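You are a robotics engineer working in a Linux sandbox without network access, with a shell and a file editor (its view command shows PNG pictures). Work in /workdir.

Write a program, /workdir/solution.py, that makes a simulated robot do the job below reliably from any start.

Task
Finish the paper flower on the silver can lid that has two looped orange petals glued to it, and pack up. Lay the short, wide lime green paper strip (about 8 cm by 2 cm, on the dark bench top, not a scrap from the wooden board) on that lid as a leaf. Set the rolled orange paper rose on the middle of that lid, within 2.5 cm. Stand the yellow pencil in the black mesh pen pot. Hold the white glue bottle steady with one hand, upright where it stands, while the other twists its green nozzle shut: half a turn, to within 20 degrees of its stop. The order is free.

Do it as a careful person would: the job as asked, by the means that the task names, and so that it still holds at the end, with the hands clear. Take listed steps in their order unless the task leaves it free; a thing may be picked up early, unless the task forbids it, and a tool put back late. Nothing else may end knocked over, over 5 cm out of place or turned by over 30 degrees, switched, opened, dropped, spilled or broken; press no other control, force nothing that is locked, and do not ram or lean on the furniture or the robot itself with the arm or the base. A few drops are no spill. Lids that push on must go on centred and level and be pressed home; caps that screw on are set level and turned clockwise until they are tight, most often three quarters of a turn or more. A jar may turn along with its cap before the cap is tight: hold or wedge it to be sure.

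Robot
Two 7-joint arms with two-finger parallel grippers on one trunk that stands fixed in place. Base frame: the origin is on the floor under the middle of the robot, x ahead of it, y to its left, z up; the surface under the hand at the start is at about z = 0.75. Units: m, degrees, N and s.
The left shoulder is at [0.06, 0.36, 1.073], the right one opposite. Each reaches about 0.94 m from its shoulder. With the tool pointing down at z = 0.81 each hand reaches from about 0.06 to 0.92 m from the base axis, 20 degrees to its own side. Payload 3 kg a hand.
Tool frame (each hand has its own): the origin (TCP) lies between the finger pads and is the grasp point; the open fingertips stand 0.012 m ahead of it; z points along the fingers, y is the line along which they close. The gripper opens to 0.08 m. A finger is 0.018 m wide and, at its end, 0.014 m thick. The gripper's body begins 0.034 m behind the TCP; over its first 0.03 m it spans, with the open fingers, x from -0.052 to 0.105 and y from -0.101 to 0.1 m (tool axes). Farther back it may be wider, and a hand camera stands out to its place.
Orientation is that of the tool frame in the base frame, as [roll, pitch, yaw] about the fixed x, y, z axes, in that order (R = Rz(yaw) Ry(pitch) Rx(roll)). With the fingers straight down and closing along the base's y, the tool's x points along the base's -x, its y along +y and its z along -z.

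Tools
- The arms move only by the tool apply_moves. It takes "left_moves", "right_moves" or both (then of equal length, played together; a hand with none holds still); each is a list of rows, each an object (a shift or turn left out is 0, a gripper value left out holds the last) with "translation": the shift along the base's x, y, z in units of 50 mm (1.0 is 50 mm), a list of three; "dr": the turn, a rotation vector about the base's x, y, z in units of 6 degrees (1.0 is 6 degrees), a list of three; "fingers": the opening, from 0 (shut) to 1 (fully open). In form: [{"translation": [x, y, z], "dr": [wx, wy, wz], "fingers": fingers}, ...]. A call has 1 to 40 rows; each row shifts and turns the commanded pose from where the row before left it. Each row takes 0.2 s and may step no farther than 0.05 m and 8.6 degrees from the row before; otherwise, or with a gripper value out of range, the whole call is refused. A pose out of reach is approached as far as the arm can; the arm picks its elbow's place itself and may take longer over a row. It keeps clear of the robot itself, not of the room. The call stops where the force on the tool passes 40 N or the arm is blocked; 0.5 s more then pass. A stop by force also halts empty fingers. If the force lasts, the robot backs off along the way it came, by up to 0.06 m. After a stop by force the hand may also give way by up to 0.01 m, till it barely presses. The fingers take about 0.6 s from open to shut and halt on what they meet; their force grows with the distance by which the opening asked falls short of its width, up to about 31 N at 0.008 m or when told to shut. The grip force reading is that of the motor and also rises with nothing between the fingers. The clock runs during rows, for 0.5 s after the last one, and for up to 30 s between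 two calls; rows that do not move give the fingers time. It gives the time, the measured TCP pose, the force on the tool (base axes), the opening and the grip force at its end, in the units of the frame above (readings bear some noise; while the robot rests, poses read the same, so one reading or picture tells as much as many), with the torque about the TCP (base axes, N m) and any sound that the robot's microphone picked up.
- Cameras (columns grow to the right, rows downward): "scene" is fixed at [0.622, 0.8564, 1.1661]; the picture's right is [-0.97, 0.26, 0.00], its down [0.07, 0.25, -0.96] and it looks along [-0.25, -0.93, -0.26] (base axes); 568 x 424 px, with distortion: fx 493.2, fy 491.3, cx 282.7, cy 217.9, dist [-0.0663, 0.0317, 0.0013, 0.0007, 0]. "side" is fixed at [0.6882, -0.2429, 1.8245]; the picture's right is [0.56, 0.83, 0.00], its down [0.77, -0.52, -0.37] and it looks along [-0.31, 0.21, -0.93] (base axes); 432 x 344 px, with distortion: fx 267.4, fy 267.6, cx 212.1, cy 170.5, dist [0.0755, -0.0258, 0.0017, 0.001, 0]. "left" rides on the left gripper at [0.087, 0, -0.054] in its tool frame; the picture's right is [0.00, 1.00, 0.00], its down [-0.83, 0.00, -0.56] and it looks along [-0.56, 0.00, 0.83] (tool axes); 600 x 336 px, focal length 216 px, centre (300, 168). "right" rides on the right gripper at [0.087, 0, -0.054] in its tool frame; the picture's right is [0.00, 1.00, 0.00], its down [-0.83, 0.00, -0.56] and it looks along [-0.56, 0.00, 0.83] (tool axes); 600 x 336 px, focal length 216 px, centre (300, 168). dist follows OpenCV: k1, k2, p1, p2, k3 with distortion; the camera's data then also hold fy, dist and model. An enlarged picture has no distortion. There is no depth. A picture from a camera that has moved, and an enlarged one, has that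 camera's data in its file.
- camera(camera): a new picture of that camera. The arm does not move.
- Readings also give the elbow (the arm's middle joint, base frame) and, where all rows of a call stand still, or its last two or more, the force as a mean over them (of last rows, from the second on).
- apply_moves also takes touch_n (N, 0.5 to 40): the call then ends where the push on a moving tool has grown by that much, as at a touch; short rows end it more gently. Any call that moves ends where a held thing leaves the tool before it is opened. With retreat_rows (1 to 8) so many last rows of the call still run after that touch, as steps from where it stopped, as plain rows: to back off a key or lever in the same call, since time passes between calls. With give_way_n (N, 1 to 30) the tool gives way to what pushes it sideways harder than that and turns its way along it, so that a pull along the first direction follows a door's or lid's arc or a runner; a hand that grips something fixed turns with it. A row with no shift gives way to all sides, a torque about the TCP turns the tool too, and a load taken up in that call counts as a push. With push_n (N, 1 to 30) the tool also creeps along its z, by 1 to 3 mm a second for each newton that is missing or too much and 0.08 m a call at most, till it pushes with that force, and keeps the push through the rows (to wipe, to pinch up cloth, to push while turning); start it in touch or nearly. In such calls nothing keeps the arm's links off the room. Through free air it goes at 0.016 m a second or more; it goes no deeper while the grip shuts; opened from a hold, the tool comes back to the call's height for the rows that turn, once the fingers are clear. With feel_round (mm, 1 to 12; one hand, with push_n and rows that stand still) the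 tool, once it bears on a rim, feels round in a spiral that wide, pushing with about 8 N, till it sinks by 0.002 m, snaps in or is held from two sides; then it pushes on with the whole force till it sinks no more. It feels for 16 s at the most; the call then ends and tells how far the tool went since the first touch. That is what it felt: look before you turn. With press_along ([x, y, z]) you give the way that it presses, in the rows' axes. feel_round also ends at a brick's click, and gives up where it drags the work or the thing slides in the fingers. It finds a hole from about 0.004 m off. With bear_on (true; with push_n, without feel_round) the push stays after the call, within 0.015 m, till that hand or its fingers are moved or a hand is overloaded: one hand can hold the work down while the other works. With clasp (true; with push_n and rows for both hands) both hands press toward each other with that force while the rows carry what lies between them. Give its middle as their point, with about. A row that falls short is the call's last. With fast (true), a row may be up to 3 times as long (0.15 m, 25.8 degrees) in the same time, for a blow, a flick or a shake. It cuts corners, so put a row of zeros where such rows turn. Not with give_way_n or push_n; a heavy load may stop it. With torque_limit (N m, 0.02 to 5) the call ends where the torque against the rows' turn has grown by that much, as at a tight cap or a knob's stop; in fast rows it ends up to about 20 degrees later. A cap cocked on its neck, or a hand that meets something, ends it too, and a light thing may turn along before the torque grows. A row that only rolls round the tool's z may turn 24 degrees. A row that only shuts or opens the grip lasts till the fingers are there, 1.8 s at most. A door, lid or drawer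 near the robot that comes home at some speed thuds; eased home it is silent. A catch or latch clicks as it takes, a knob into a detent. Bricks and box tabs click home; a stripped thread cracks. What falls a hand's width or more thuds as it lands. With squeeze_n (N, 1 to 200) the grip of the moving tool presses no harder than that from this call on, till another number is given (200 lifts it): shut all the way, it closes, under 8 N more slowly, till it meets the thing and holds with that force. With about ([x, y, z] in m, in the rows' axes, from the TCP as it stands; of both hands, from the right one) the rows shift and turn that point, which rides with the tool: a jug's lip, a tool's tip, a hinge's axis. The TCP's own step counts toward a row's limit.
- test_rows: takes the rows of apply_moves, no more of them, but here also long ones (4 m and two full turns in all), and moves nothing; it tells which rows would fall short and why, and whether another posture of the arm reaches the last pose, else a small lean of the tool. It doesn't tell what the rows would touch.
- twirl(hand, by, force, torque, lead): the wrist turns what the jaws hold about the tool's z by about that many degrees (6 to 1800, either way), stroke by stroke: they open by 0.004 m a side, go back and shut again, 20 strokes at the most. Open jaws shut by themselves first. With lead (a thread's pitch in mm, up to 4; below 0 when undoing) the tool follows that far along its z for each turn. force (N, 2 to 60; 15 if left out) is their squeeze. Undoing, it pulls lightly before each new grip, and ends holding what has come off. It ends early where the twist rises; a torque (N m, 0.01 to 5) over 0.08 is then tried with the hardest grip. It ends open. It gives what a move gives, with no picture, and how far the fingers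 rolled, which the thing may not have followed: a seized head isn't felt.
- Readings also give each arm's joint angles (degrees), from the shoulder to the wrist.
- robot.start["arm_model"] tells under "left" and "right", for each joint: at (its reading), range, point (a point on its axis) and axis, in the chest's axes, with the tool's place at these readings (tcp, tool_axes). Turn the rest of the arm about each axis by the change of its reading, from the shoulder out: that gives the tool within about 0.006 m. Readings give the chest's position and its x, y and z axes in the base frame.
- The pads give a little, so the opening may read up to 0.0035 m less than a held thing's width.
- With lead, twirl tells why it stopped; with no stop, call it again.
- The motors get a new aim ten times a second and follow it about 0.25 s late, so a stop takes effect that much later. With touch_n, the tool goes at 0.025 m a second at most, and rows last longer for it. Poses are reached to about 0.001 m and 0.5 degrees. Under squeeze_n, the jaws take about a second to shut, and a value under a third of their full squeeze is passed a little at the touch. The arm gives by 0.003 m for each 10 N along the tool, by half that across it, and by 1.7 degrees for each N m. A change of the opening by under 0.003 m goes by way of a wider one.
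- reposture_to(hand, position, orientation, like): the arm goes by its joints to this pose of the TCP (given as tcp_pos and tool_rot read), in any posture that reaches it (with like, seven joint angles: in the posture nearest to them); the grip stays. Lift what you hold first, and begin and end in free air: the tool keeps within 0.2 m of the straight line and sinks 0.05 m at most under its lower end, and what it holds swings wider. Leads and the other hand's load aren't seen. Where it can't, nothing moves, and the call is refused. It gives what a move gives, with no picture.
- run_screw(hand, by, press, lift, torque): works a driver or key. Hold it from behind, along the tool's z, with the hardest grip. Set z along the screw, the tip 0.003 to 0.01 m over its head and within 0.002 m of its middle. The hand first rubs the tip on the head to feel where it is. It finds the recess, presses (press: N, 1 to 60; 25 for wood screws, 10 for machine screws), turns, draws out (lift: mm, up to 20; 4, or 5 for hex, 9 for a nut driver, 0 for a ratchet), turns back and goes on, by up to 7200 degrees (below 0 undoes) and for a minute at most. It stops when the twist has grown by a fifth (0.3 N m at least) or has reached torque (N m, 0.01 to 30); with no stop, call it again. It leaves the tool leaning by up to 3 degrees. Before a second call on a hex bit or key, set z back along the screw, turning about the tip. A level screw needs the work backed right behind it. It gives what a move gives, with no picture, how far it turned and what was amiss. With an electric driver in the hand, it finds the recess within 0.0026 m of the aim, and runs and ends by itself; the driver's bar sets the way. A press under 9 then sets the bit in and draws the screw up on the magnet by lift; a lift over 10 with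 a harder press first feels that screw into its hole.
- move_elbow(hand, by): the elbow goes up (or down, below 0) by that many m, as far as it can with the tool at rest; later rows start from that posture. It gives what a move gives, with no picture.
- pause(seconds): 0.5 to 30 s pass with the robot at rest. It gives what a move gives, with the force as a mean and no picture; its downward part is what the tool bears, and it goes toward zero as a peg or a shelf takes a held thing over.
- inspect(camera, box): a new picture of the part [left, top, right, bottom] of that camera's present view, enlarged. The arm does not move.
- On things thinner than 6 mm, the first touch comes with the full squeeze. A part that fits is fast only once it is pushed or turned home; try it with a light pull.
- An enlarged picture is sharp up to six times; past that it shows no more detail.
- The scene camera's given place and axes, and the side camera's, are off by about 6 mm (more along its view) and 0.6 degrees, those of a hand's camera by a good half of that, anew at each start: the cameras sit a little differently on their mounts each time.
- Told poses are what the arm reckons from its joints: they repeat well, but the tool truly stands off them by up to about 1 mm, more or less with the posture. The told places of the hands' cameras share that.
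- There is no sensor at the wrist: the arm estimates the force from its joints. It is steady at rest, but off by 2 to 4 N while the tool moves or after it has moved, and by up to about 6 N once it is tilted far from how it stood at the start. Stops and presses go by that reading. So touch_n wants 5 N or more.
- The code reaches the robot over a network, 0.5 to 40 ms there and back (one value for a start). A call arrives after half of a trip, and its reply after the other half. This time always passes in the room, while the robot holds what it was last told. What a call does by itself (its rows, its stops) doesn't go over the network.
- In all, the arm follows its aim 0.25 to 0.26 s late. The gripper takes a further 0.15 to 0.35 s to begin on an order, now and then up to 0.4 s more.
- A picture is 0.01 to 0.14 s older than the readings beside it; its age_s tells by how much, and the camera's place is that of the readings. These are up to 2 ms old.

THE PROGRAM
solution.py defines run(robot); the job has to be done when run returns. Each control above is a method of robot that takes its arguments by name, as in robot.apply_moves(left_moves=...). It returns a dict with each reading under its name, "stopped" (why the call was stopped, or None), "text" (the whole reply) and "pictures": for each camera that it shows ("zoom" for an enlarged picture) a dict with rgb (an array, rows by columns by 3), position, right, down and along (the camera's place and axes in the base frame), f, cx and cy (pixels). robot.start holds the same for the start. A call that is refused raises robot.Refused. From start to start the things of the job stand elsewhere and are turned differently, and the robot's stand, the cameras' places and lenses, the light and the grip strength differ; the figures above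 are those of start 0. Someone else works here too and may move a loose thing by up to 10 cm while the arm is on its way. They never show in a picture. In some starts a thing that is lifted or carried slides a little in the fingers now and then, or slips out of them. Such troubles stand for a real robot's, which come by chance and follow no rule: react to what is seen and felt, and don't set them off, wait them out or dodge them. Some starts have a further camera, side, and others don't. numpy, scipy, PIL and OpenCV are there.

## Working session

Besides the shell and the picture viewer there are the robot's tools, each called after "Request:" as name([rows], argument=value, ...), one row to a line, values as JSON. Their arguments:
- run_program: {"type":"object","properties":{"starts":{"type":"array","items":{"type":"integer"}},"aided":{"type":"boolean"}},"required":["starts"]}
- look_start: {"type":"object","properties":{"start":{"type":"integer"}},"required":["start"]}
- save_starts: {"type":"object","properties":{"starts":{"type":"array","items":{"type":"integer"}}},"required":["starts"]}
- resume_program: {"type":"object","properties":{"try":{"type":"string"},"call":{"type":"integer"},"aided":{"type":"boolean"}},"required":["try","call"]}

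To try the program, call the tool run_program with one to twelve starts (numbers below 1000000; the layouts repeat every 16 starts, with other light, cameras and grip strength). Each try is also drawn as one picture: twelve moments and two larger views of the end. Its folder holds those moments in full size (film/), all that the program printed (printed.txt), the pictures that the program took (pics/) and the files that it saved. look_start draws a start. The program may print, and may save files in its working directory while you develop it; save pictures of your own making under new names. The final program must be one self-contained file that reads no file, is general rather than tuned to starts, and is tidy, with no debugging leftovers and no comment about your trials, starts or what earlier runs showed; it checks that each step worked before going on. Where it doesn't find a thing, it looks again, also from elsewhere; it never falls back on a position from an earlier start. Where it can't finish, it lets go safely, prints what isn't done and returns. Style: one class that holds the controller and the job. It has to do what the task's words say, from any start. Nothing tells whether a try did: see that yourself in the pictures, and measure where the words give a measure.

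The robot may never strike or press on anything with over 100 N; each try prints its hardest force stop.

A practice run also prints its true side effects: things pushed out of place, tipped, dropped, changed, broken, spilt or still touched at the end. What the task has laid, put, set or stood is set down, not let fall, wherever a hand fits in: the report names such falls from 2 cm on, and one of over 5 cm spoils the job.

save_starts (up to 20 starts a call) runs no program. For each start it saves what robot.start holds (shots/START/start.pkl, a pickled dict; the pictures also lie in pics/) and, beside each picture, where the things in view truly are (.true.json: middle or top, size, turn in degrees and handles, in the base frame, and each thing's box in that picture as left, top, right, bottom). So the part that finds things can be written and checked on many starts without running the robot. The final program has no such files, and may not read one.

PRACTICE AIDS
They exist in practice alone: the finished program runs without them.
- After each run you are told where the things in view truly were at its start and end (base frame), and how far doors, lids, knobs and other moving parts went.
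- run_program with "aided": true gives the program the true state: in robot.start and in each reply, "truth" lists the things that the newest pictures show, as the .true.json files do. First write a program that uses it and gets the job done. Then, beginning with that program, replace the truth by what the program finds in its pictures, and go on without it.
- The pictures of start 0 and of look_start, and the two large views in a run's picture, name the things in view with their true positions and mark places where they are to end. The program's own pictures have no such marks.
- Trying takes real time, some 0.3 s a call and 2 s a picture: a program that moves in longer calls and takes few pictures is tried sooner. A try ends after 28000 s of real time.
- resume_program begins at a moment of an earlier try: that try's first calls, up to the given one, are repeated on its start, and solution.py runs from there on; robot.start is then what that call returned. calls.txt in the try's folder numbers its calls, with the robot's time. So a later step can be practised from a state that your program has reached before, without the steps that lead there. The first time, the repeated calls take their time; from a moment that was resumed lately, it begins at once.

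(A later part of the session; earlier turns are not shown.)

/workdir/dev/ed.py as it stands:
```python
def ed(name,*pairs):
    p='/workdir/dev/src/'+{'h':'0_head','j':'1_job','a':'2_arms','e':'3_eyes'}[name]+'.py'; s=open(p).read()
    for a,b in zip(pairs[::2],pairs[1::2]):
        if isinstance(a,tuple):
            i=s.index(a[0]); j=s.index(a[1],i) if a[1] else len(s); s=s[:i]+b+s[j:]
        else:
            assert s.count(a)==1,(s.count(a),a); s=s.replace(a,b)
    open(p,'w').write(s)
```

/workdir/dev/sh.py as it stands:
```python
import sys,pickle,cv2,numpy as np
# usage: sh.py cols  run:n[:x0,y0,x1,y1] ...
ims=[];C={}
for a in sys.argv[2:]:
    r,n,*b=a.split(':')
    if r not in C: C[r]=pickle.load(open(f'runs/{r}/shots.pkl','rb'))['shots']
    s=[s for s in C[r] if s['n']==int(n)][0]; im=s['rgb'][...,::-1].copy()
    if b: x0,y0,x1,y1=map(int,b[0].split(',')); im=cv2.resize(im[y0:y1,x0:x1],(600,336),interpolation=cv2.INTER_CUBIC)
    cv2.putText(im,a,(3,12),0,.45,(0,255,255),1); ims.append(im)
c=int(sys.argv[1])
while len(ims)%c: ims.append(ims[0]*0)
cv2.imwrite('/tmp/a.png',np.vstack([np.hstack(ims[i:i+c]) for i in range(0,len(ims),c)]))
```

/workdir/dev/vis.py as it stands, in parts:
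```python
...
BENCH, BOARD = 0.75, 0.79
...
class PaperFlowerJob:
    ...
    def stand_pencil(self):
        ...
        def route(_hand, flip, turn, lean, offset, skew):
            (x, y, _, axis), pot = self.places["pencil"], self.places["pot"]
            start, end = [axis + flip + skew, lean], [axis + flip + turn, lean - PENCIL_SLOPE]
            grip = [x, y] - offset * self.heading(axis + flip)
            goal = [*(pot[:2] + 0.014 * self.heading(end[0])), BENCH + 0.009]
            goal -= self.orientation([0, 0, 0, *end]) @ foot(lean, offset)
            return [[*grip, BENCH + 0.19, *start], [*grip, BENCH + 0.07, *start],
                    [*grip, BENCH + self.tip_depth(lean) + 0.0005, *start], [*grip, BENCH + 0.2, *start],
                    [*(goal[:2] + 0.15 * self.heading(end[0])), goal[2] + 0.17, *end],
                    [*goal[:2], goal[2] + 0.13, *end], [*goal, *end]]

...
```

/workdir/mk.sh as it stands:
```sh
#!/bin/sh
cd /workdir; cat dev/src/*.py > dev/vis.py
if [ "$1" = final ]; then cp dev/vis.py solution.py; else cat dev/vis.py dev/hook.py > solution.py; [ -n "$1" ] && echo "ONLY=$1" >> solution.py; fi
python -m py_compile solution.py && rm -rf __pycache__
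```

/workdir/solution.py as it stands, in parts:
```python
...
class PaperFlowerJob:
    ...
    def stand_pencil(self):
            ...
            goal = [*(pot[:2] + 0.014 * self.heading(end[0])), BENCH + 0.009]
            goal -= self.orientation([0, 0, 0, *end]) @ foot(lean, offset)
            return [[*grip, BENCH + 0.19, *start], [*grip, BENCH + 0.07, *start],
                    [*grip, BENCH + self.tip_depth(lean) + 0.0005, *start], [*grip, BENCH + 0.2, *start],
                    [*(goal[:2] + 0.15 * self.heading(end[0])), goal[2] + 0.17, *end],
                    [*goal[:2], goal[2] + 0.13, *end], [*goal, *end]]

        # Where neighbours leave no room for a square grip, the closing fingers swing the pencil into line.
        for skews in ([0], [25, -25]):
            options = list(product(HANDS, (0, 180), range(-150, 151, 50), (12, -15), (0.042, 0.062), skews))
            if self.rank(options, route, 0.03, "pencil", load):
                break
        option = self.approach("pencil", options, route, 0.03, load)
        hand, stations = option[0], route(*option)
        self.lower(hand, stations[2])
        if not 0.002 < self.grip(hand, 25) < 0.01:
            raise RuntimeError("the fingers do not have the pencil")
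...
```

Request:
resume_program(try="028_start86", call=102, aided=true)

```text
start 86: the program ran to its end; ended at 324 s after 113 calls; force stops 0; side effects: pencil was dropped, not set down; picture: runs/029_start86/film.png
truly, at the start (base frame, m): paper strip middle [0.43, -0.25, 0.75], its own corners [[0.389, -0.239, 0.75], [0.388, -0.259, 0.75], [0.471, -0.261, 0.75], [0.472, -0.242, 0.75]], 100% lying open; can lid with two petals middle [0.709, -0.169, 0.791], turned -90.0 degrees; paper rose middle [0.649, -0.075, 0.801], turned -8.0 degrees; pencil middle [0.274, -0.07, 0.753], turned 134.0 degrees; pen pot middle [0.314, 0.097, 0.799], turned 135.0 degrees; glue bottle middle [0.497, 0.008, 0.808], turned -107.0 degrees; glue nozzle middle [0.497, 0.008, 0.879], turned to 180.0 degrees (shut 0.0, open 180.0); glue gun switch middle [0.621, 0.395, 0.907], slid to 0.0 (shut 0.0, open 0.012); hot glue stick middle [0.581, 0.388, 0.884], slid to 0.0 (shut 0.0, open 0.044); glue gun trigger middle [0.666, 0.403, 0.849], slid to -0.0 (shut 0.0, open 0.01); glue gun middle [0.671, 0.404, 0.838], turned 10.0 degrees; glue bottle collar middle [0.497, 0.008, 0.861], turned -107.0 degrees; tassel stand middle [0.722, 0.117, 0.838], turned -90.0 degrees; paper scrap middle [0.674, 0.15, 0.79], its own corners [[0.664, 0.156, 0.79], [0.669, 0.144, 0.79], [0.679, 0.136, 0.79], [0.683, 0.162, 0.79]], 100% lying open; paper scrap middle [0.692, 0.125, 0.79], its own corners [[0.684, 0.161, 0.79], [0.673, 0.091, 0.79], [0.698, 0.083, 0.79], [0.714, 0.167, 0.79]], 100% lying open; paper petal middle [0.744, -0.144, 0.801], its own corners [[0.725, -0.144, 0.792], [0.734, -0.161, 0.793], [0.762, -0.144, 0.804], [0.753, -0.128, 0.804]], 100%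 lying open
truly, at the end (base frame, m): paper strip middle [0.43, -0.25, 0.75], its own corners [[0.389, -0.239, 0.75], [0.388, -0.259, 0.75], [0.471, -0.261, 0.75], [0.472, -0.242, 0.75]], 100% lying open; can lid with two petals middle [0.709, -0.169, 0.791], turned -90.0 degrees; paper rose middle [0.649, -0.075, 0.801], turned -8.0 degrees; pencil middle [0.38, 0.001, 0.753], turned 18.0 degrees; pen pot middle [0.314, 0.097, 0.799], turned 135.0 degrees; glue bottle middle [0.497, 0.008, 0.808], turned -107.0 degrees; glue nozzle middle [0.497, 0.008, 0.879], turned to 180.0 degrees (shut 0.0, open 180.0); water bowl middle [0.34, 0.56, 0.778], turned -90.0 degrees
truly, parts that move: glue nozzle turns from 0 (shut) to 180 (open) degrees: 180 at the start, 180 to 180 on the way, 180 at the end; glue gun switch slides from 0 (shut) to 12 (open) mm: 0 at the start, 0 to 0 on the way, 0 at the end; hot glue stick slides from 0 (shut) to 44 (open) mm: 0 at the start, 0 to 0 on the way, 0 at the end; glue gun trigger slides from 0 (shut) to 10 (open) mm: -0 at the start, -0 to -0 on the way, -0 at the end
Could not yet stand the pencil in the pot: the pencil has moved
Could not yet stand the pencil in the pot: the pencil has moved
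Could not yet stand the pencil in the pot: the pencil has moved
Could not yet stand the pencil in the pot: the pencil has moved
Could not yet stand the pencil in the pot: the pencil is not where it was
Could not yet stand the pencil in the pot: the pencil is not where it was
Could not yet stand the pencil in the pot: the pencil has moved
Could not yet stand the pencil in the pot: the pencil has moved
Not done: stand the pencil in the pot
```

```bash
cd /workdir && cut -c1-200 runs/029_start86/log.txt
```

```text
[0 t140] == stand the pencil in the pot
[3 t146] begin None ('left',) [  5  -2  10 111   9 104  14] cost (1.4, 2)
[12 t157] begin None ('right',) [  3  -2  12 111   9 105  14] cost (1.4, 2)
[18 t163] see lid True 0.82 [ 0.708 -0.17   0.79  20.084] err [-1. -1.] 
[18 t163] see rose True 0.84 [ 0.648 -0.078  0.79   0.   ] err [-1. -3.] 
[18 t163] see strip True 0.95 [  0.433  -0.249   0.75  178.829] err [3.  1.4] lies_open 1.0
[18 t163] see pencil True 0.98 [   0.382   -0.002    0.75  -160.685] err [ 2.  -2.8] tilt 58
[18 t163] see pot True 1.24 [0.312 0.094 0.75  0.   ] err [-2. -3.] 
[18 t163] see bottle True 0.81 [0.496 0.006 0.75  0.   ] err [-1. -2.] 
[21 t178] begin pencil ('left', 180, -100, 12, 0.062, 25) [-18 -41  68 130  27  70  78] cost (2.3, 26)
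[23 t179] see pencil True 0.99 [   0.382    0.002    0.75  -161.195] err [2.4 1.4] tilt 58
[25 t180] see pencil True 0.62 [   0.361   -0.004    0.75  -160.883] err [-19.   -5.2] tilt 58
[25 t180] SETBACK RuntimeError: the pencil has moved ['attempt', 'stand_pencil', 'approach', 'confirm']
[29 t191] begin pencil ('left', 180, 0, 12, 0.042, 25) [-25 -56  69 130  40  78  67] cost (2.4, 36)
[31 t193] see pencil True 0.98 [   0.382    0.002    0.75  -161.368] err [1.8 1.2] tilt 58
[31 t193] SETBACK RuntimeError: the pencil has moved ['attempt', 'stand_pencil', 'approach', 'confirm']
[35 t204] begin pencil ('left', 180, 0, 12, 0.062, 25) [-21 -47  68 131  32  72  72] cost (2.4, 19)
[37 t205] see pencil True 0.99 [   0.383    0.002    0.75  -161.274] err [2.6 1.3] tilt 58
[39 t206] see pencil True 0.63 [   0.362   -0.004    0.75  -160.93 ] err [-18.5  -5.4] tilt 58
[39 t206] SETBACK RuntimeError: the pencil has moved ['attempt', 'stand_pencil', 'approach', 'confirm']
[43 t218] begin pencil ('left', 180, -50, 12, 0.062, 25) [-16 -45  67 132  30  72  77] cost (2.3, 36)
[45 t219] see pencil True 0.98 [   0.381    0.003    0.75  -161.051] err [1.3 1.8] tilt 58
[45 t219] SETBACK RuntimeError: the pencil has moved ['attempt', 'stand_pencil', 'approach', 'confirm']
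[49 t229] begin pencil ('right', 180, -50, 12, 0.062, 25) [-22 -65  61 143  59  76 -35] cost (2.7, 19)
[51 t231] see pencil True 0.98 [   0.381    0.       0.75  -162.129] err [ 0.7 -0.5] tilt 58
[53 t233] see pencil False 0.51 [   0.356   -0.008    0.75  -161.515] err [-24.   -8.6] tilt 58
[53 t233] SETBACK RuntimeError: the pencil is not where it was ['attempt', 'stand_pencil', 'approach', 'confirm']
[57 t241] begin None ('left',) [  4  -2  10 110   9 105  14] cost (2.9, 2)
[66 t253] begin None ('right',) [  7  -2   7 111   9 105  14] cost (2.9, 2)
[72 t260] see pencil True 0.98 [   0.379   -0.       0.75  -162.33 ] err [-1.1 -1.4] tilt 58
[74 t265] begin pencil ('right', 180, -100, 12, 0.062, 25) [ 33 -29  20 148  10  48   2] cost (3.0, 21)
[76 t267] see pencil True 0.98 [   0.38    0.      0.75 -162.2 ] err [ 0.4 -0.8] tilt 58
[78 t269] see pencil False 0.00 None 
[78 t269] SETBACK RuntimeError: the pencil is not where it was ['attempt', 'stand_pencil', 'approach', 'confirm']
[82 t277] begin None ('left',) [  3  -2  11 111   9 105  14] cost (4.4, 2)
[91 t288] begin None ('right',) [  5  -2  10 111   9 105  14] cost (4.4, 2)
[97 t294] see pencil True 0.97 [   0.383    0.003    0.75  -161.264] err [3.1 2.2] tilt 58
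[100 t304] begin pencil ('left', 180, 50, 12, 0.062, 25) [-26 -56  69 130  40  78  66] cost (3.6, 18)
[102 t305] see pencil True 0.98 [   0.382    0.002    0.75  -161.281] err [1.8 0.9] tilt 58
[104 t307] see pencil True 0.62 [   0.361   -0.005    0.75  -160.804] err [-19.3  -5.7] tilt 58
[104 t307] SETBACK RuntimeError: the pencil has moved ['attempt', 'stand_pencil', 'approach', 'confirm']
[108 t318] begin pencil ('left', 180, -100, 12, 0.042, 25) [-15 -39  65 132  24  68  80] cost (2.5, 38)
[110 t320] see pencil True 0.99 [   0.383    0.002    0.75  -161.327] err [2.9 1.2] tilt 58
[110 t320] SETBACK RuntimeError: the pencil has moved ['attempt', 'stand_pencil', 'approach', 'confirm']
[112 t324] end cpu 34
```

```bash
cd /workdir && python dev/sh.py 2 029_start86:23 029_start86:25 029_start86:53 029_start86:78
```

```text
(no output)
```

View /tmp/a.png

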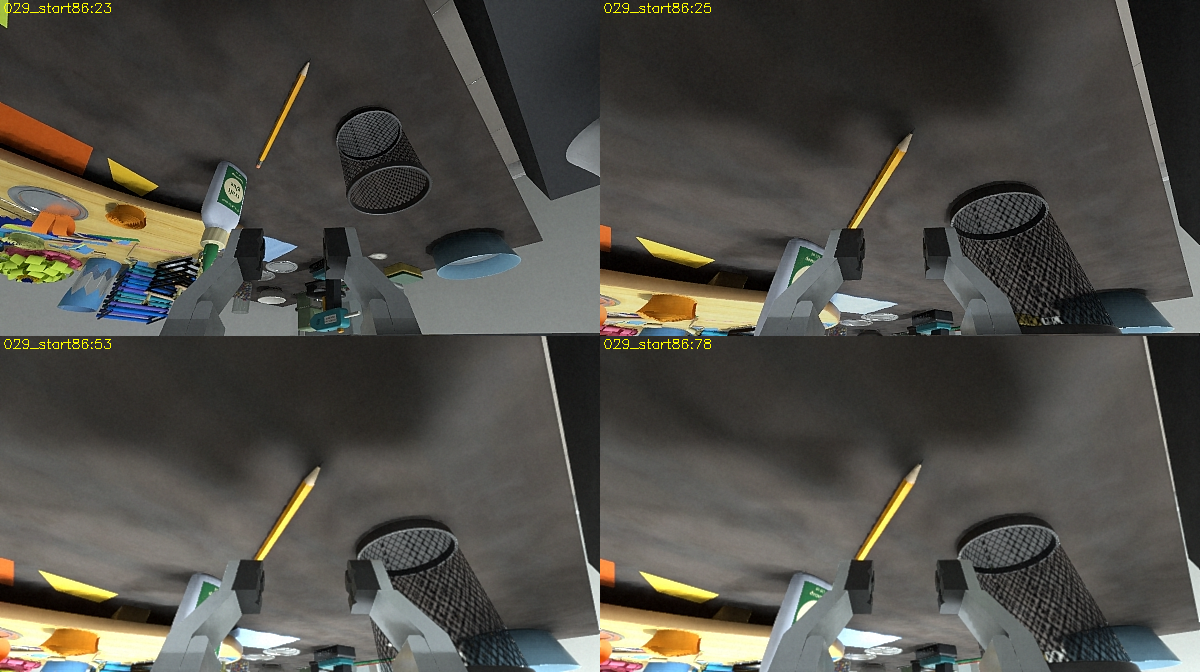

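```bash
cd /workdir && python - <<'E'
exec(open('dev/ed.py').read())
ed('j','''            return [[*grip, BENCH + 0.19, *start], [*grip, BENCH + 0.07, *start],
''','''            return [[*grip, BENCH + 0.19, *start], [*grip, BENCH + (0.15 if skew else 0.07), *start],
''')
E
./mk.sh "('pencil',)"
```

```text
(no output)
```

Request:
resume_program(try="028_start86", call=102, aided=true)

```text
start 86: the program ran to its end; ended at 324 s after 131 calls; force stops 0; side effects: pencil was dropped, not set down; picture: runs/030_start86/film.png
truly, at the start (base frame, m): paper strip middle [0.43, -0.25, 0.75], its own corners [[0.389, -0.239, 0.75], [0.388, -0.259, 0.75], [0.471, -0.261, 0.75], [0.472, -0.242, 0.75]], 100% lying open; can lid with two petals middle [0.709, -0.169, 0.791], turned -90.0 degrees; paper rose middle [0.649, -0.075, 0.801], turned -8.0 degrees; pencil middle [0.274, -0.07, 0.753], turned 134.0 degrees; pen pot middle [0.314, 0.097, 0.799], turned 135.0 degrees; glue bottle middle [0.497, 0.008, 0.808], turned -107.0 degrees; glue nozzle middle [0.497, 0.008, 0.879], turned to 180.0 degrees (shut 0.0, open 180.0); glue gun switch middle [0.621, 0.395, 0.907], slid to 0.0 (shut 0.0, open 0.012); hot glue stick middle [0.581, 0.388, 0.884], slid to 0.0 (shut 0.0, open 0.044); glue gun trigger middle [0.666, 0.403, 0.849], slid to -0.0 (shut 0.0, open 0.01); glue gun middle [0.671, 0.404, 0.838], turned 10.0 degrees; glue bottle collar middle [0.497, 0.008, 0.861], turned -107.0 degrees; tassel stand middle [0.722, 0.117, 0.838], turned -90.0 degrees; paper scrap middle [0.674, 0.15, 0.79], its own corners [[0.664, 0.156, 0.79], [0.669, 0.144, 0.79], [0.679, 0.136, 0.79], [0.683, 0.162, 0.79]], 100% lying open; paper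 scrap middle [0.692, 0.125, 0.79], its own corners [[0.684, 0.161, 0.79], [0.673, 0.091, 0.79], [0.698, 0.083, 0.79], [0.714, 0.167, 0.79]], 100% lying open; paper petal middle [0.744, -0.144, 0.801], its own corners [[0.725, -0.144, 0.792], [0.734, -0.161, 0.793], [0.762, -0.144, 0.804], [0.753, -0.128, 0.804]], 100% lying open
truly, at the end (base frame, m): paper strip middle [0.43, -0.25, 0.75], its own corners [[0.389, -0.239, 0.75], [0.388, -0.259, 0.75], [0.471, -0.261, 0.75], [0.472, -0.242, 0.75]], 100% lying open; can lid with two petals middle [0.709, -0.169, 0.791], turned -90.0 degrees; paper rose middle [0.649, -0.075, 0.801], turned -8.0 degrees; pencil middle [0.291, 0.106, 0.823], turned 146.0 degrees; pen pot middle [0.302, 0.099, 0.799], turned 134.0 degrees; glue bottle middle [0.503, 0.024, 0.808], turned -112.0 degrees; glue nozzle middle [0.503, 0.024, 0.879], turned to 180.0 degrees (shut 0.0, open 180.0); glue bottle collar middle [0.503, 0.024, 0.861], turned -112.0 degrees; paper scrap middle [0.674, 0.15, 0.79], its own corners [[0.664, 0.156, 0.79], [0.669, 0.144, 0.79], [0.679, 0.136, 0.79], [0.683, 0.162, 0.79]], 100% lying open; hot glue stick middle [0.581, 0.388, 0.884], slid to 0.0 (shut 0.0, open 0.044); paper scrap middle [0.692, 0.125, 0.79], its own corners [[0.684, 0.161, 0.79], [0.673, 0.091, 0.79], [0.698, 0.083, 0.79], [0.714, 0.167, 0.79]], 100% lying open; tassel stand middle [0.722, 0.117, 0.838], turned -90.0 degrees; paper sheet middle [0.633, -0.099, 0.75], its own corners [[0.616, -0.062, 0.75], [0.598, -0.139, 0.75], [0.652, -0.12, 0.75], [0.666, -0.074, 0.75]], 100% lying open; wiping cloth middle [0.699, 0.203, 0.751], its own corners [[0.626, 0.267, 0.752], [0.641, 0.13, 0.752], [0.768, 0.139, 0.751], [0.753, 0.277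, 0.752]], 100% lying open; glue gun middle [0.671, 0.404, 0.838], turned 10.0 degrees; glue gun trigger middle [0.666, 0.403, 0.849], slid to -0.0 (shut 0.0, open 0.01)
truly, parts that move: glue nozzle turns from 0 (shut) to 180 (open) degrees: 180 at the start, 180 to 180 on the way, 180 at the end; glue gun switch slides from 0 (shut) to 12 (open) mm: 0 at the start, 0 to 0 on the way, 0 at the end; hot glue stick slides from 0 (shut) to 44 (open) mm: 0 at the start, 0 to 0 on the way, 0 at the end; glue gun trigger slides from 0 (shut) to 10 (open) mm: -0 at the start, -0 to -0 on the way, -0 at the end
Could not yet stand the pencil in the pot: stopped in row 5 (left hand): the held thing left the tool; the commanded pose is now the measured one
Could not yet stand the pencil in the pot: stopped in row 4 (left hand): the held thing left the tool; the commanded pose is now the measured one
All done.
```

```bash
cd /workdir && cut -c1-200 runs/030_start86/log.txt | tail -n +10; ls runs/030_start86/film
```

```text
[21 t176] begin pencil ('left', 180, -100, 12, 0.062, 25) [-17 -41  67 131  27  69  77] cost (2.6, 16)
[23 t178] see pencil True 0.98 [   0.383    0.002    0.75  -161.311] err [2.6 1. ] tilt 58
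[25 t179] see pencil True 0.98 [   0.382    0.002    0.75  -161.307] err [1.8 1.3] tilt 58
[27 t184] lower True dz -0.4 gap 0.0296 [-1.0, 0.5, 2.2]
[28 t187] grip left 0.0053 22.3 [ 0.323 -0.018  0.765 43.32  11.8  ] [-1.5, -0.1, 3.9]
[31 t195] see pot True 1.26 [0.312 0.097 0.75  0.   ] err [-2.  0.] 
[32 t196] STOP apply_moves stopped in row 5 (left hand): the held thing left the tool; the commanded pose is now the measured one
[32 t196] SETBACK RuntimeError: stopped in row 5 (left hand): the held thing left the tool; the commanded pose is now the measured one ['attempt', 'stand_pencil', 'move', 'apply']
[37 t204] begin None ('left', 330) [ 20 -13  21 128   7  78   8] cost (0.5, 44)
[39 t206] see pot True 0.95 [0.313 0.097 0.75  0.   ] err [-1.  0.] 
[46 t211] begin None ('left',) [  7  -2   7 111   9 104  14] cost (2.9, 2)
[55 t221] begin None ('right',) [  3  -2  12 110   9 105  14] cost (2.9, 2)
[61 t227] see pencil True 0.97 [  0.403  -0.024   0.75  173.049] err [-7.3 -0.2] tilt 119
[64 t235] begin pencil ('left', 180, 0, 12, 0.042, -25) [ 11 -22  40 138  13  48  10] cost (2.5, 46)
[66 t236] see pencil True 0.95 [  0.405  -0.024   0.75  173.336] err [-4.9  0.3] tilt 119
[68 t238] see pencil True 0.94 [  0.406  -0.023   0.75  173.327] err [-4.2  0.5] tilt 119
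[70 t243] lower False dz -0.4 gap 0.0299 [0.0, -1.3, 0.4]
[71 t245] grip left 0.0053 23.4 [  0.363  -0.018   0.767 -31.583  12.001] [-0.6, 1.1, 8.7]
[73 t250] STOP apply_moves stopped in row 4 (left hand): the held thing left the tool; the commanded pose is now the measured one
[73 t250] SETBACK RuntimeError: stopped in row 4 (left hand): the held thing left the tool; the commanded pose is now the measured one ['attempt', 'stand_pencil', 'carry', 'move', 'apply']
[79 t258] begin None ('left', 0) [ 22 -17  12 133  12  75  30] cost (0.5, 44)
[81 t259] see pot True 0.94 [0.313 0.097 0.75  0.   ] err [-1.  0.] 
[88 t264] begin None ('left',) [  6  -2   9 111   9 105  14] cost (4.4, 2)
[97 t277] begin None ('right',) [  3  -2  11 111   9 105  14] cost (4.4, 2)
[103 t284] see pencil True 0.98 [  0.415  -0.019   0.75  146.347] err [ 0.5 -1.8] tilt 178
[106 t292] begin pencil ('left', 180, 0, 12, 0.042, 25) [ 39 -17  10 138  -6  50  45] cost (4.1, 20)
[108 t293] see pencil True 0.97 [  0.412  -0.016   0.75  147.371] err [-3.2  0.6] tilt 178
[110 t294] see pencil True 0.97 [  0.411  -0.016   0.75  147.413] err [-3.5  0.8] tilt 178
[112 t299] lower False dz 1.1 gap 0.0303 [0.0, -0.5, 0.9]
[113 t302] grip left 0.0053 22.6 [ 0.377  0.007  0.765 -7.484 12.101] [-0.2, -0.9, 0.3]
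[116 t308] see pot True 1.01 [0.3   0.099 0.75  0.   ] err [-2.  0.] 
[119 t314] lower False dz 0.3 gap 0.0053 [-2.1, 1.5, -0.7]
[124 t320] begin None ('left', 300) [ 18 -15  30 130   5  78 -15] cost (0.5, 43)
[126 t321] see pot True 0.77 [0.301 0.099 0.75  0.   ] err [-1.  0.] 
[130 t324] end cpu 16
00_140s.png
01_148s.png
02_173s.png
03_184s.png
04_195s.png
05_217s.png
06_232s.png
07_259s.png
08_274s.png
09_289s.png
10_321s.png
11_324s.png
```

View /workdir/runs/030_start86/film.png

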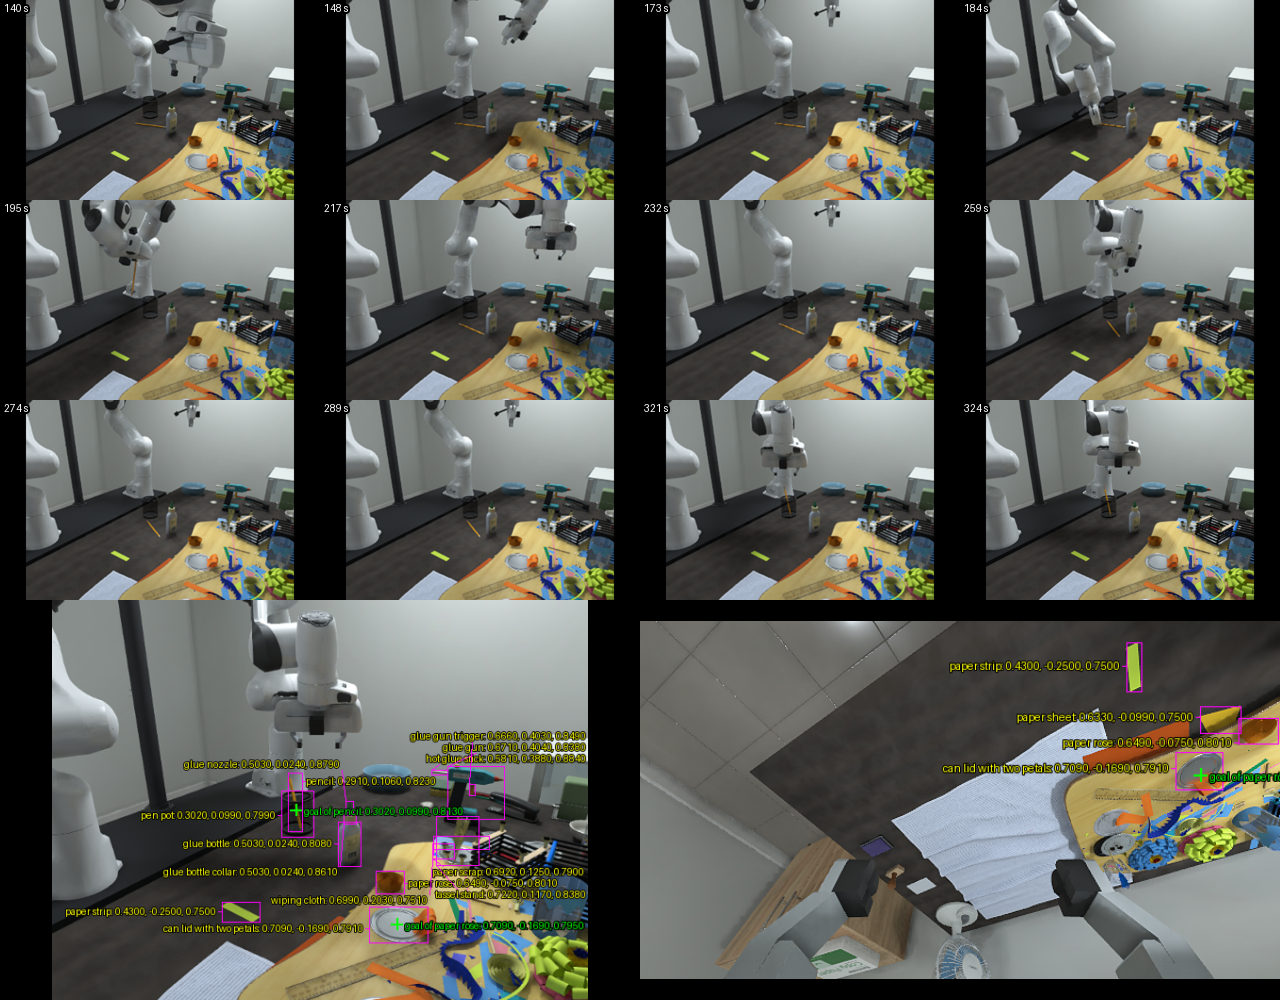

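```bash
cd /workdir && ./mk.sh "('pencil',)" && sed -i 's/for skews in (\[0\], \[25, -25\]):/for skews in ([25, -25], [0]):/' solution.py && grep -n "for skews" solution.py
```

```text
376:        for skews in ([25, -25], [0]):
```

Request:
run_program(starts=[129,130,133,134,135], aided=true)

```text
start 129: the program ran to its end; ended at 75 s after 46 calls; force stops 0; side effects: none; picture: runs/031_start129/film.png
truly, at the start (base frame, m): paper strip middle [0.43, -0.15, 0.75], its own corners [[0.389, -0.139, 0.75], [0.388, -0.158, 0.75], [0.471, -0.161, 0.75], [0.472, -0.142, 0.75]], 100% lying open; can lid with two petals middle [0.71, -0.069, 0.791], turned -90.0 degrees; paper rose middle [0.658, 0.1, 0.801], turned 75.0 degrees; pencil middle [0.45, 0.176, 0.753], turned 3.0 degrees; pen pot middle [0.251, 0.227, 0.799], turned 166.0 degrees; glue bottle middle [0.347, 0.111, 0.808], turned 52.0 degrees; glue nozzle middle [0.347, 0.111, 0.879], turned to 180.0 degrees (shut 0.0, open 180.0); hot glue stick middle [0.581, 0.488, 0.884], slid to 0.0 (shut 0.0, open 0.044); glue gun switch middle [0.62, 0.495, 0.907], slid to 0.0 (shut 0.0, open 0.012); glue bottle collar middle [0.347, 0.111, 0.861], turned 52.0 degrees; glue gun middle [0.671, 0.504, 0.838], turned 10.0 degrees; paper petal middle [0.744, -0.044, 0.801], its own corners [[0.725, -0.044, 0.792], [0.734, -0.061, 0.793], [0.762, -0.044, 0.804], [0.753, -0.028, 0.804]], 100% lying open
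truly, at the end (base frame, m): paper strip middle [0.43, -0.15, 0.75], its own corners [[0.389, -0.139, 0.75], [0.388, -0.158, 0.75], [0.471, -0.161, 0.75], [0.472, -0.142, 0.75]], 100% lying open; can lid with two petals middle [0.71, -0.069, 0.791], turned -90.0 degrees; paper rose middle [0.658, 0.1, 0.801], turned 75.0 degrees; pencil middle [0.239, 0.235, 0.823], turned 153.0 degrees; pen pot middle [0.251, 0.227, 0.799], turned 166.0 degrees; glue bottle middle [0.347, 0.111, 0.808], turned 52.0 degrees; glue nozzle middle [0.347, 0.111, 0.879], turned to 180.0 degrees (shut 0.0, open 180.0); glue bottle collar middle [0.347, 0.111, 0.861], turned 52.0 degrees; hot glue stick middle [0.581, 0.488, 0.884], slid to 0.0 (shut 0.0, open 0.044); glue gun switch middle [0.62, 0.495, 0.907], slid to 0.0 (shut 0.0, open 0.012); paper scrap middle [0.674, 0.25, 0.79], its own corners [[0.664, 0.257, 0.79], [0.669, 0.244, 0.79], [0.679, 0.236, 0.79], [0.683, 0.262, 0.79]], 100% lying open; paper scrap middle [0.692, 0.225, 0.79], its own corners [[0.684, 0.261, 0.79], [0.673, 0.191, 0.79], [0.698, 0.183, 0.79], [0.714, 0.267, 0.79]], 100% lying open; glue gun middle [0.671, 0.504, 0.838], turned 10.0 degrees; tassel stand middle [0.722, 0.217, 0.838], turned -90.0 degrees; water bowl middle [0.34, 0.66, 0.778], turned -90.0 degrees
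truly, parts that move: glue nozzle turns from 0 (shut) to 180 (open) degrees: 180 at the start, 180 to 180 on the way, 180 at the end; hot glue stick slides from 0 (shut) to 44 (open) mm: 0 at the start, 0 to 0 on the way, 0 at the end; glue gun switch slides from 0 (shut) to 12 (open) mm: 0 at the start, 0 to 0 on the way, 0 at the end; glue gun trigger slides from 0 (shut) to 10 (open) mm: -0 at the start, -0 to -0 on the way, -0 at the end
All done.

start 130: the program ran to its end; ended at 72 s after 46 calls; force stops 0; side effects: none; picture: runs/031_start130/film.png
truly, at the start (base frame, m): paper strip middle [0.43, -0.2, 0.75], its own corners [[0.389, -0.189, 0.75], [0.388, -0.209, 0.75], [0.471, -0.211, 0.75], [0.472, -0.192, 0.75]], 100% lying open; can lid with two petals middle [0.709, -0.119, 0.791], turned -90.0 degrees; paper rose middle [0.68, 0.054, 0.801], turned 28.0 degrees; pencil middle [0.27, -0.063, 0.753], turned -51.0 degrees; pen pot middle [0.288, 0.283, 0.799], turned -166.0 degrees; glue bottle middle [0.564, 0.01, 0.808], turned -102.0 degrees; glue nozzle middle [0.564, 0.01, 0.879], turned to 180.0 degrees (shut 0.0, open 180.0); glue gun switch middle [0.621, 0.445, 0.907], slid to 0.0 (shut 0.0, open 0.012); hot glue stick middle [0.581, 0.438, 0.884], slid to 0.0 (shut 0.0, open 0.044); tassel stand middle [0.722, 0.167, 0.838], turned -90.0 degrees; paper scrap middle [0.674, 0.2, 0.79], its own corners [[0.664, 0.206, 0.79], [0.669, 0.194, 0.79], [0.679, 0.186, 0.79], [0.683, 0.212, 0.79]], 100% lying open; glue gun middle [0.671, 0.454, 0.838], turned 10.0 degrees; glue gun trigger middle [0.666, 0.453, 0.849], slid to -0.0 (shut 0.0, open 0.01); paper scrap middle [0.692, 0.175, 0.79], its own corners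 [[0.684, 0.211, 0.79], [0.673, 0.141, 0.79], [0.698, 0.133, 0.79], [0.714, 0.217, 0.79]], 100% lying open; glue bottle collar middle [0.564, 0.01, 0.861], turned -102.0 degrees; paper scrap middle [0.768, 0.206, 0.79], its own corners [[0.763, 0.226, 0.79], [0.76, 0.191, 0.79], [0.773, 0.18, 0.79], [0.778, 0.228, 0.79]], 100% lying open
truly, at the end (base frame, m): paper strip middle [0.43, -0.2, 0.75], its own corners [[0.389, -0.189, 0.75], [0.388, -0.209, 0.75], [0.471, -0.211, 0.75], [0.472, -0.192, 0.75]], 100% lying open; can lid with two petals middle [0.709, -0.119, 0.791], turned -90.0 degrees; paper rose middle [0.68, 0.054, 0.801], turned 28.0 degrees; pencil middle [0.273, 0.284, 0.825], turned 1.0 degrees; pen pot middle [0.288, 0.283, 0.799], turned -166.0 degrees; glue bottle middle [0.564, 0.01, 0.808], turned -102.0 degrees; glue nozzle middle [0.564, 0.01, 0.879], turned to 180.0 degrees (shut 0.0, open 180.0); hot glue stick middle [0.581, 0.438, 0.884], slid to 0.0 (shut 0.0, open 0.044); water bowl middle [0.34, 0.61, 0.778], turned -90.0 degrees; glue gun middle [0.671, 0.454, 0.838], turned 10.0 degrees; glue gun trigger middle [0.666, 0.453, 0.849], slid to -0.0 (shut 0.0, open 0.01); battery pack middle [0.65, 0.45, 0.761], turned 10.0 degrees; paper scrap middle [0.674, 0.2, 0.79], its own corners [[0.664, 0.206, 0.79], [0.669, 0.194, 0.79], [0.679, 0.186, 0.79], [0.683, 0.212, 0.79]], 100% lying open; sponge middle [0.525, 0.65, 0.766]; glue bottle collar middle [0.564, 0.01, 0.861], turned -102.0 degrees
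truly, parts that move: glue nozzle turns from 0 (shut) to 180 (open) degrees: 180 at the start, 180 to 180 on the way, 180 at the end; glue gun switch slides from 0 (shut) to 12 (open) mm: 0 at the start, 0 to 0 on the way, 0 at the end; hot glue stick slides from 0 (shut) to 44 (open) mm: 0 at the start, 0 to 0 on the way, 0 at the end; glue gun trigger slides from 0 (shut) to 10 (open) mm: -0 at the start, -0 to -0 on the way, -0 at the end
All done.

start 133: the program ran to its end; ended at 112 s after 65 calls; force stops 0; side effects: none; picture: runs/031_start133/film.png
truly, at the start (base frame, m): paper strip middle [0.48, -0.15, 0.75], its own corners [[0.439, -0.139, 0.75], [0.438, -0.159, 0.75], [0.521, -0.161, 0.75], [0.522, -0.142, 0.75]], 100% lying open; can lid with two petals middle [0.759, -0.069, 0.791], turned -90.0 degrees; paper rose middle [0.717, 0.041, 0.801], turned -18.0 degrees; pencil middle [0.349, -0.005, 0.753], turned 121.0 degrees; pen pot middle [0.382, 0.156, 0.799], turned -142.0 degrees; glue bottle middle [0.522, -0.021, 0.808], turned 34.0 degrees; glue nozzle middle [0.522, -0.021, 0.879], turned to 180.0 degrees (shut 0.0, open 180.0); glue bottle collar middle [0.522, -0.021, 0.861], turned 34.0 degrees; glue gun switch middle [0.671, 0.495, 0.907], slid to 0.0 (shut 0.0, open 0.012); hot glue stick middle [0.631, 0.488, 0.884], slid to 0.0 (shut 0.0, open 0.044); tassel stand middle [0.772, 0.217, 0.838], turned -90.0 degrees; paper sheet middle [0.67, -0.17, 0.751], its own corners [[0.64, -0.058, 0.75], [0.617, -0.279, 0.751], [0.704, -0.285, 0.751], [0.721, -0.059, 0.75]], 100% lying open; glue gun middle [0.721, 0.503, 0.838], turned 10.0 degrees; paper scrap middle [0.724, 0.25, 0.79], its own corners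 [[0.714, 0.256, 0.79], [0.719, 0.244, 0.79], [0.729, 0.236, 0.79], [0.733, 0.262, 0.79]], 100% lying open; glue gun trigger middle [0.716, 0.503, 0.849], slid to -0.0 (shut 0.0, open 0.01); paper scrap middle [0.742, 0.225, 0.79], its own corners [[0.734, 0.261, 0.79], [0.723, 0.191, 0.79], [0.748, 0.183, 0.79], [0.764, 0.266, 0.79]], 100% lying open
truly, at the end (base frame, m): paper strip middle [0.48, -0.15, 0.75], its own corners [[0.439, -0.139, 0.75], [0.438, -0.159, 0.75], [0.521, -0.161, 0.75], [0.522, -0.142, 0.75]], 100% lying open; can lid with two petals middle [0.759, -0.069, 0.791], turned -90.0 degrees; paper rose middle [0.717, 0.041, 0.801], turned -18.0 degrees; pencil middle [0.416, 0.165, 0.825], turned -48.0 degrees; pen pot middle [0.425, 0.152, 0.799], turned -150.0 degrees; glue bottle middle [0.522, -0.021, 0.808], turned 34.0 degrees; glue nozzle middle [0.522, -0.021, 0.879], turned to 180.0 degrees (shut 0.0, open 180.0); glue bottle collar middle [0.522, -0.021, 0.861], turned 34.0 degrees; paper scrap middle [0.724, 0.25, 0.79], its own corners [[0.714, 0.256, 0.79], [0.719, 0.244, 0.79], [0.729, 0.236, 0.79], [0.733, 0.262, 0.79]], 100% lying open; paper scrap middle [0.742, 0.225, 0.79], its own corners [[0.734, 0.261, 0.79], [0.723, 0.191, 0.79], [0.748, 0.183, 0.79], [0.764, 0.266, 0.79]], 100% lying open; tassel stand middle [0.772, 0.217, 0.838], turned -90.0 degrees; hot glue stick middle [0.631, 0.488, 0.884], slid to 0.0 (shut 0.0, open 0.044); paper sheet middle [0.683, 0.001, 0.75], its own corners [[0.666, 0.037, 0.75], [0.648, -0.039, 0.75], [0.702, -0.02, 0.75], [0.716, 0.026, 0.75]], 100% lying open; wiping cloth middle [0.749, 0.303, 0.751], its own corners [[0.676, 0.367, 0.752], [0.691, 0.23, 0.752], [0.819, 0.239, 0.751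], [0.803, 0.377, 0.752]], 100% lying open; paper scrap middle [0.818, 0.256, 0.79], its own corners [[0.813, 0.276, 0.79], [0.81, 0.241, 0.79], [0.823, 0.23, 0.79], [0.828, 0.278, 0.79]], 100% lying open; glue gun middle [0.721, 0.503, 0.838], turned 10.0 degrees
truly, parts that move: glue nozzle turns from 0 (shut) to 180 (open) degrees: 180 at the start, 180 to 180 on the way, 180 at the end; glue gun switch slides from 0 (shut) to 12 (open) mm: 0 at the start, 0 to 0 on the way, 0 at the end; hot glue stick slides from 0 (shut) to 44 (open) mm: 0 at the start, 0 to 0 on the way, 0 at the end; glue gun trigger slides from 0 (shut) to 10 (open) mm: -0 at the start, -0 to -0 on the way, -0 at the end
Could not yet stand the pencil in the pot: the fingers do not have the pencil
Could not yet stand the pencil in the pot: the pencil has moved
All done.

start 134: the program ran to its end; ended at 67 s after 45 calls; force stops 0; side effects: none; picture: runs/031_start134/film.png
truly, at the start (base frame, m): paper strip middle [0.43, -0.25, 0.75], its own corners [[0.389, -0.239, 0.75], [0.388, -0.258, 0.75], [0.471, -0.261, 0.75], [0.472, -0.242, 0.75]], 100% lying open; can lid with two petals middle [0.71, -0.169, 0.791], turned -90.0 degrees; paper rose middle [0.649, -0.075, 0.801], turned -8.0 degrees; pencil middle [0.274, -0.07, 0.753], turned 134.0 degrees; pen pot middle [0.314, 0.097, 0.799], turned 135.0 degrees; glue bottle middle [0.497, 0.008, 0.808], turned -107.0 degrees; glue nozzle middle [0.497, 0.008, 0.879], turned to 180.0 degrees (shut 0.0, open 180.0); glue bottle collar middle [0.497, 0.008, 0.861], turned -107.0 degrees; ruler middle [0.735, -0.254, 0.791], turned -121.0 degrees; paper sheet middle [0.62, -0.27, 0.751], its own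 corners [[0.59, -0.158, 0.75], [0.567, -0.379, 0.751], [0.654, -0.385, 0.751], [0.671, -0.158, 0.75]], 100% lying open; paper petal middle [0.753, -0.166, 0.802], its own corners [[0.735, -0.16, 0.793], [0.738, -0.179, 0.792], [0.769, -0.173, 0.806], [0.766, -0.154, 0.806]], 99% lying open; paper petal middle [0.744, -0.144, 0.801], its own corners [[0.725, -0.144, 0.792], [0.734, -0.161, 0.793], [0.762, -0.144, 0.804], [0.753, -0.128, 0.804]], 100% lying open; glue gun switch middle [0.62, 0.395, 0.907], slid to 0.0 (shut 0.0, open 0.012); paper strip middle [0.757, -0.279, 0.792], its own corners [[0.715, -0.271, 0.792], [0.715, -0.291, 0.792], [0.798, -0.288, 0.793], [0.798, -0.268, 0.792]], 100% lying open; hot glue stick middle [0.581, 0.388, 0.884], slid to 0.0 (shut 0.0, open 0.044); paper strip middle [0.78, -0.314, 0.792], its own corners [[0.802, -0.277, 0.79], [0.744, -0.337, 0.794], [0.758, -0.35, 0.794], [0.816, -0.291, 0.79]], 100% lying open
truly, at the end (base frame, m): paper strip middle [0.43, -0.25, 0.75], its own corners [[0.389, -0.239, 0.75], [0.388, -0.258, 0.75], [0.471, -0.261, 0.75], [0.472, -0.242, 0.75]], 100% lying open; can lid with two petals middle [0.71, -0.169, 0.791], turned -90.0 degrees; paper rose middle [0.649, -0.075, 0.801], turned -8.0 degrees; pencil middle [0.303, 0.106, 0.823], turned 134.0 degrees; pen pot middle [0.314, 0.097, 0.799], turned 135.0 degrees; glue bottle middle [0.497, 0.008, 0.808], turned -107.0 degrees; glue nozzle middle [0.497, 0.008, 0.879], turned to 180.0 degrees (shut 0.0, open 180.0); glue bottle collar middle [0.497, 0.008, 0.861], turned -107.0 degrees; paper scrap middle [0.674, 0.15, 0.79], its own corners [[0.664, 0.157, 0.79], [0.669, 0.144, 0.79], [0.679, 0.136, 0.79], [0.683, 0.162, 0.79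]], 100% lying open; hot glue stick middle [0.581, 0.388, 0.884], slid to 0.0 (shut 0.0, open 0.044); paper scrap middle [0.692, 0.125, 0.79], its own corners [[0.684, 0.161, 0.79], [0.673, 0.091, 0.79], [0.698, 0.083, 0.79], [0.714, 0.167, 0.79]], 100% lying open; tassel stand middle [0.722, 0.117, 0.838], turned -90.0 degrees; glue gun switch middle [0.62, 0.395, 0.907], slid to 0.0 (shut 0.0, open 0.012); paper sheet middle [0.633, -0.099, 0.75], its own corners [[0.616, -0.062, 0.75], [0.598, -0.139, 0.75], [0.652, -0.12, 0.75], [0.666, -0.074, 0.75]], 100% lying open; wiping cloth middle [0.699, 0.203, 0.751], its own corners [[0.626, 0.267, 0.752], [0.641, 0.13, 0.752], [0.768, 0.14, 0.751], [0.753, 0.277, 0.752]], 100% lying open; glue gun middle [0.671, 0.404, 0.838], turned 10.0 degrees
truly, parts that move: glue nozzle turns from 0 (shut) to 180 (open) degrees: 180 at the start, 180 to 180 on the way, 180 at the end; glue gun switch slides from 0 (shut) to 12 (open) mm: 0 at the start, 0 to 0 on the way, 0 at the end; hot glue stick slides from 0 (shut) to 44 (open) mm: 0 at the start, 0 to 0 on the way, 0 at the end; glue gun trigger slides from 0 (shut) to 10 (open) mm: -0 at the start, -0 to -0 on the way, -0 at the end
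All done.

start 135: the program ran to its end; ended at 106 s after 66 calls; force stops 0; side effects: none; picture: runs/031_start135/film.png
truly, at the start (base frame, m): paper strip middle [0.48, -0.25, 0.75], its own corners [[0.439, -0.239, 0.75], [0.438, -0.259, 0.75], [0.521, -0.261, 0.75], [0.522, -0.242, 0.75]], 100% lying open; can lid with two petals middle [0.759, -0.169, 0.791], turned -90.0 degrees; paper rose middle [0.749, -0.027, 0.801], turned 71.0 degrees; pencil middle [0.308, -0.189, 0.753], turned -120.0 degrees; pen pot middle [0.354, 0.195, 0.799], turned -133.0 degrees; glue bottle middle [0.613, 0.009, 0.808], turned 162.0 degrees; glue nozzle middle [0.613, 0.009, 0.879], turned to 180.0 degrees (shut 0.0, open 180.0); glue gun switch middle [0.671, 0.395, 0.907], slid to 0.0 (shut 0.0, open 0.012); hot glue stick middle [0.631, 0.388, 0.884], slid to 0.0 (shut 0.0, open 0.044); glue gun middle [0.721, 0.403, 0.838], turned 10.0 degrees; glue gun trigger middle [0.716, 0.403, 0.849], slid to -0.0 (shut 0.0, open 0.01); glue bottle collar middle [0.613, 0.009, 0.861], turned 162.0 degrees
truly, at the end (base frame, m): paper strip middle [0.48, -0.25, 0.75], its own corners [[0.439, -0.239, 0.75], [0.438, -0.259, 0.75], [0.521, -0.261, 0.75], [0.522, -0.242, 0.75]], 100% lying open; can lid with two petals middle [0.759, -0.169, 0.791], turned -90.0 degrees; paper rose middle [0.749, -0.027, 0.801], turned 71.0 degrees; pencil middle [0.343, 0.206, 0.824], turned -43.0 degrees; pen pot middle [0.354, 0.195, 0.799], turned -132.0 degrees; glue bottle middle [0.613, 0.009, 0.808], turned 162.0 degrees; glue nozzle middle [0.613, 0.009, 0.879], turned to 180.0 degrees (shut 0.0, open 180.0); hot glue stick middle [0.631, 0.388,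 0.884], slid to 0.0 (shut 0.0, open 0.044); glue gun switch middle [0.671, 0.395, 0.907], slid to 0.0 (shut 0.0, open 0.012); glue bottle collar middle [0.613, 0.009, 0.861], turned 162.0 degrees; glue gun middle [0.721, 0.403, 0.838], turned 10.0 degrees; glue gun trigger middle [0.716, 0.403, 0.849], slid to -0.0 (shut 0.0, open 0.01); paper scrap middle [0.724, 0.15, 0.79], its own corners [[0.714, 0.156, 0.79], [0.719, 0.144, 0.79], [0.729, 0.136, 0.79], [0.733, 0.162, 0.79]], 100% lying open; paper scrap middle [0.742, 0.125, 0.79], its own corners [[0.734, 0.161, 0.79], [0.723, 0.091, 0.79], [0.748, 0.083, 0.79], [0.764, 0.166, 0.79]], 100% lying open; water bowl middle [0.39, 0.56, 0.778], turned -90.0 degrees; battery pack middle [0.7, 0.4, 0.761], turned 10.0 degrees
truly, parts that move: glue nozzle turns from 0 (shut) to 180 (open) degrees: 180 at the start, 180 to 180 on the way, 180 at the end; glue gun switch slides from 0 (shut) to 12 (open) mm: 0 at the start, 0 to 0 on the way, 0 at the end; hot glue stick slides from 0 (shut) to 44 (open) mm: 0 at the start, 0 to 0 on the way, 0 at the end; glue gun trigger slides from 0 (shut) to 10 (open) mm: -0 at the start, -0 to -0 on the way, -0 at the end
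Could not yet stand the pencil in the pot: the fingers do not have the pencil
Could not yet stand the pencil in the pot: the pencil has moved
All done.
```

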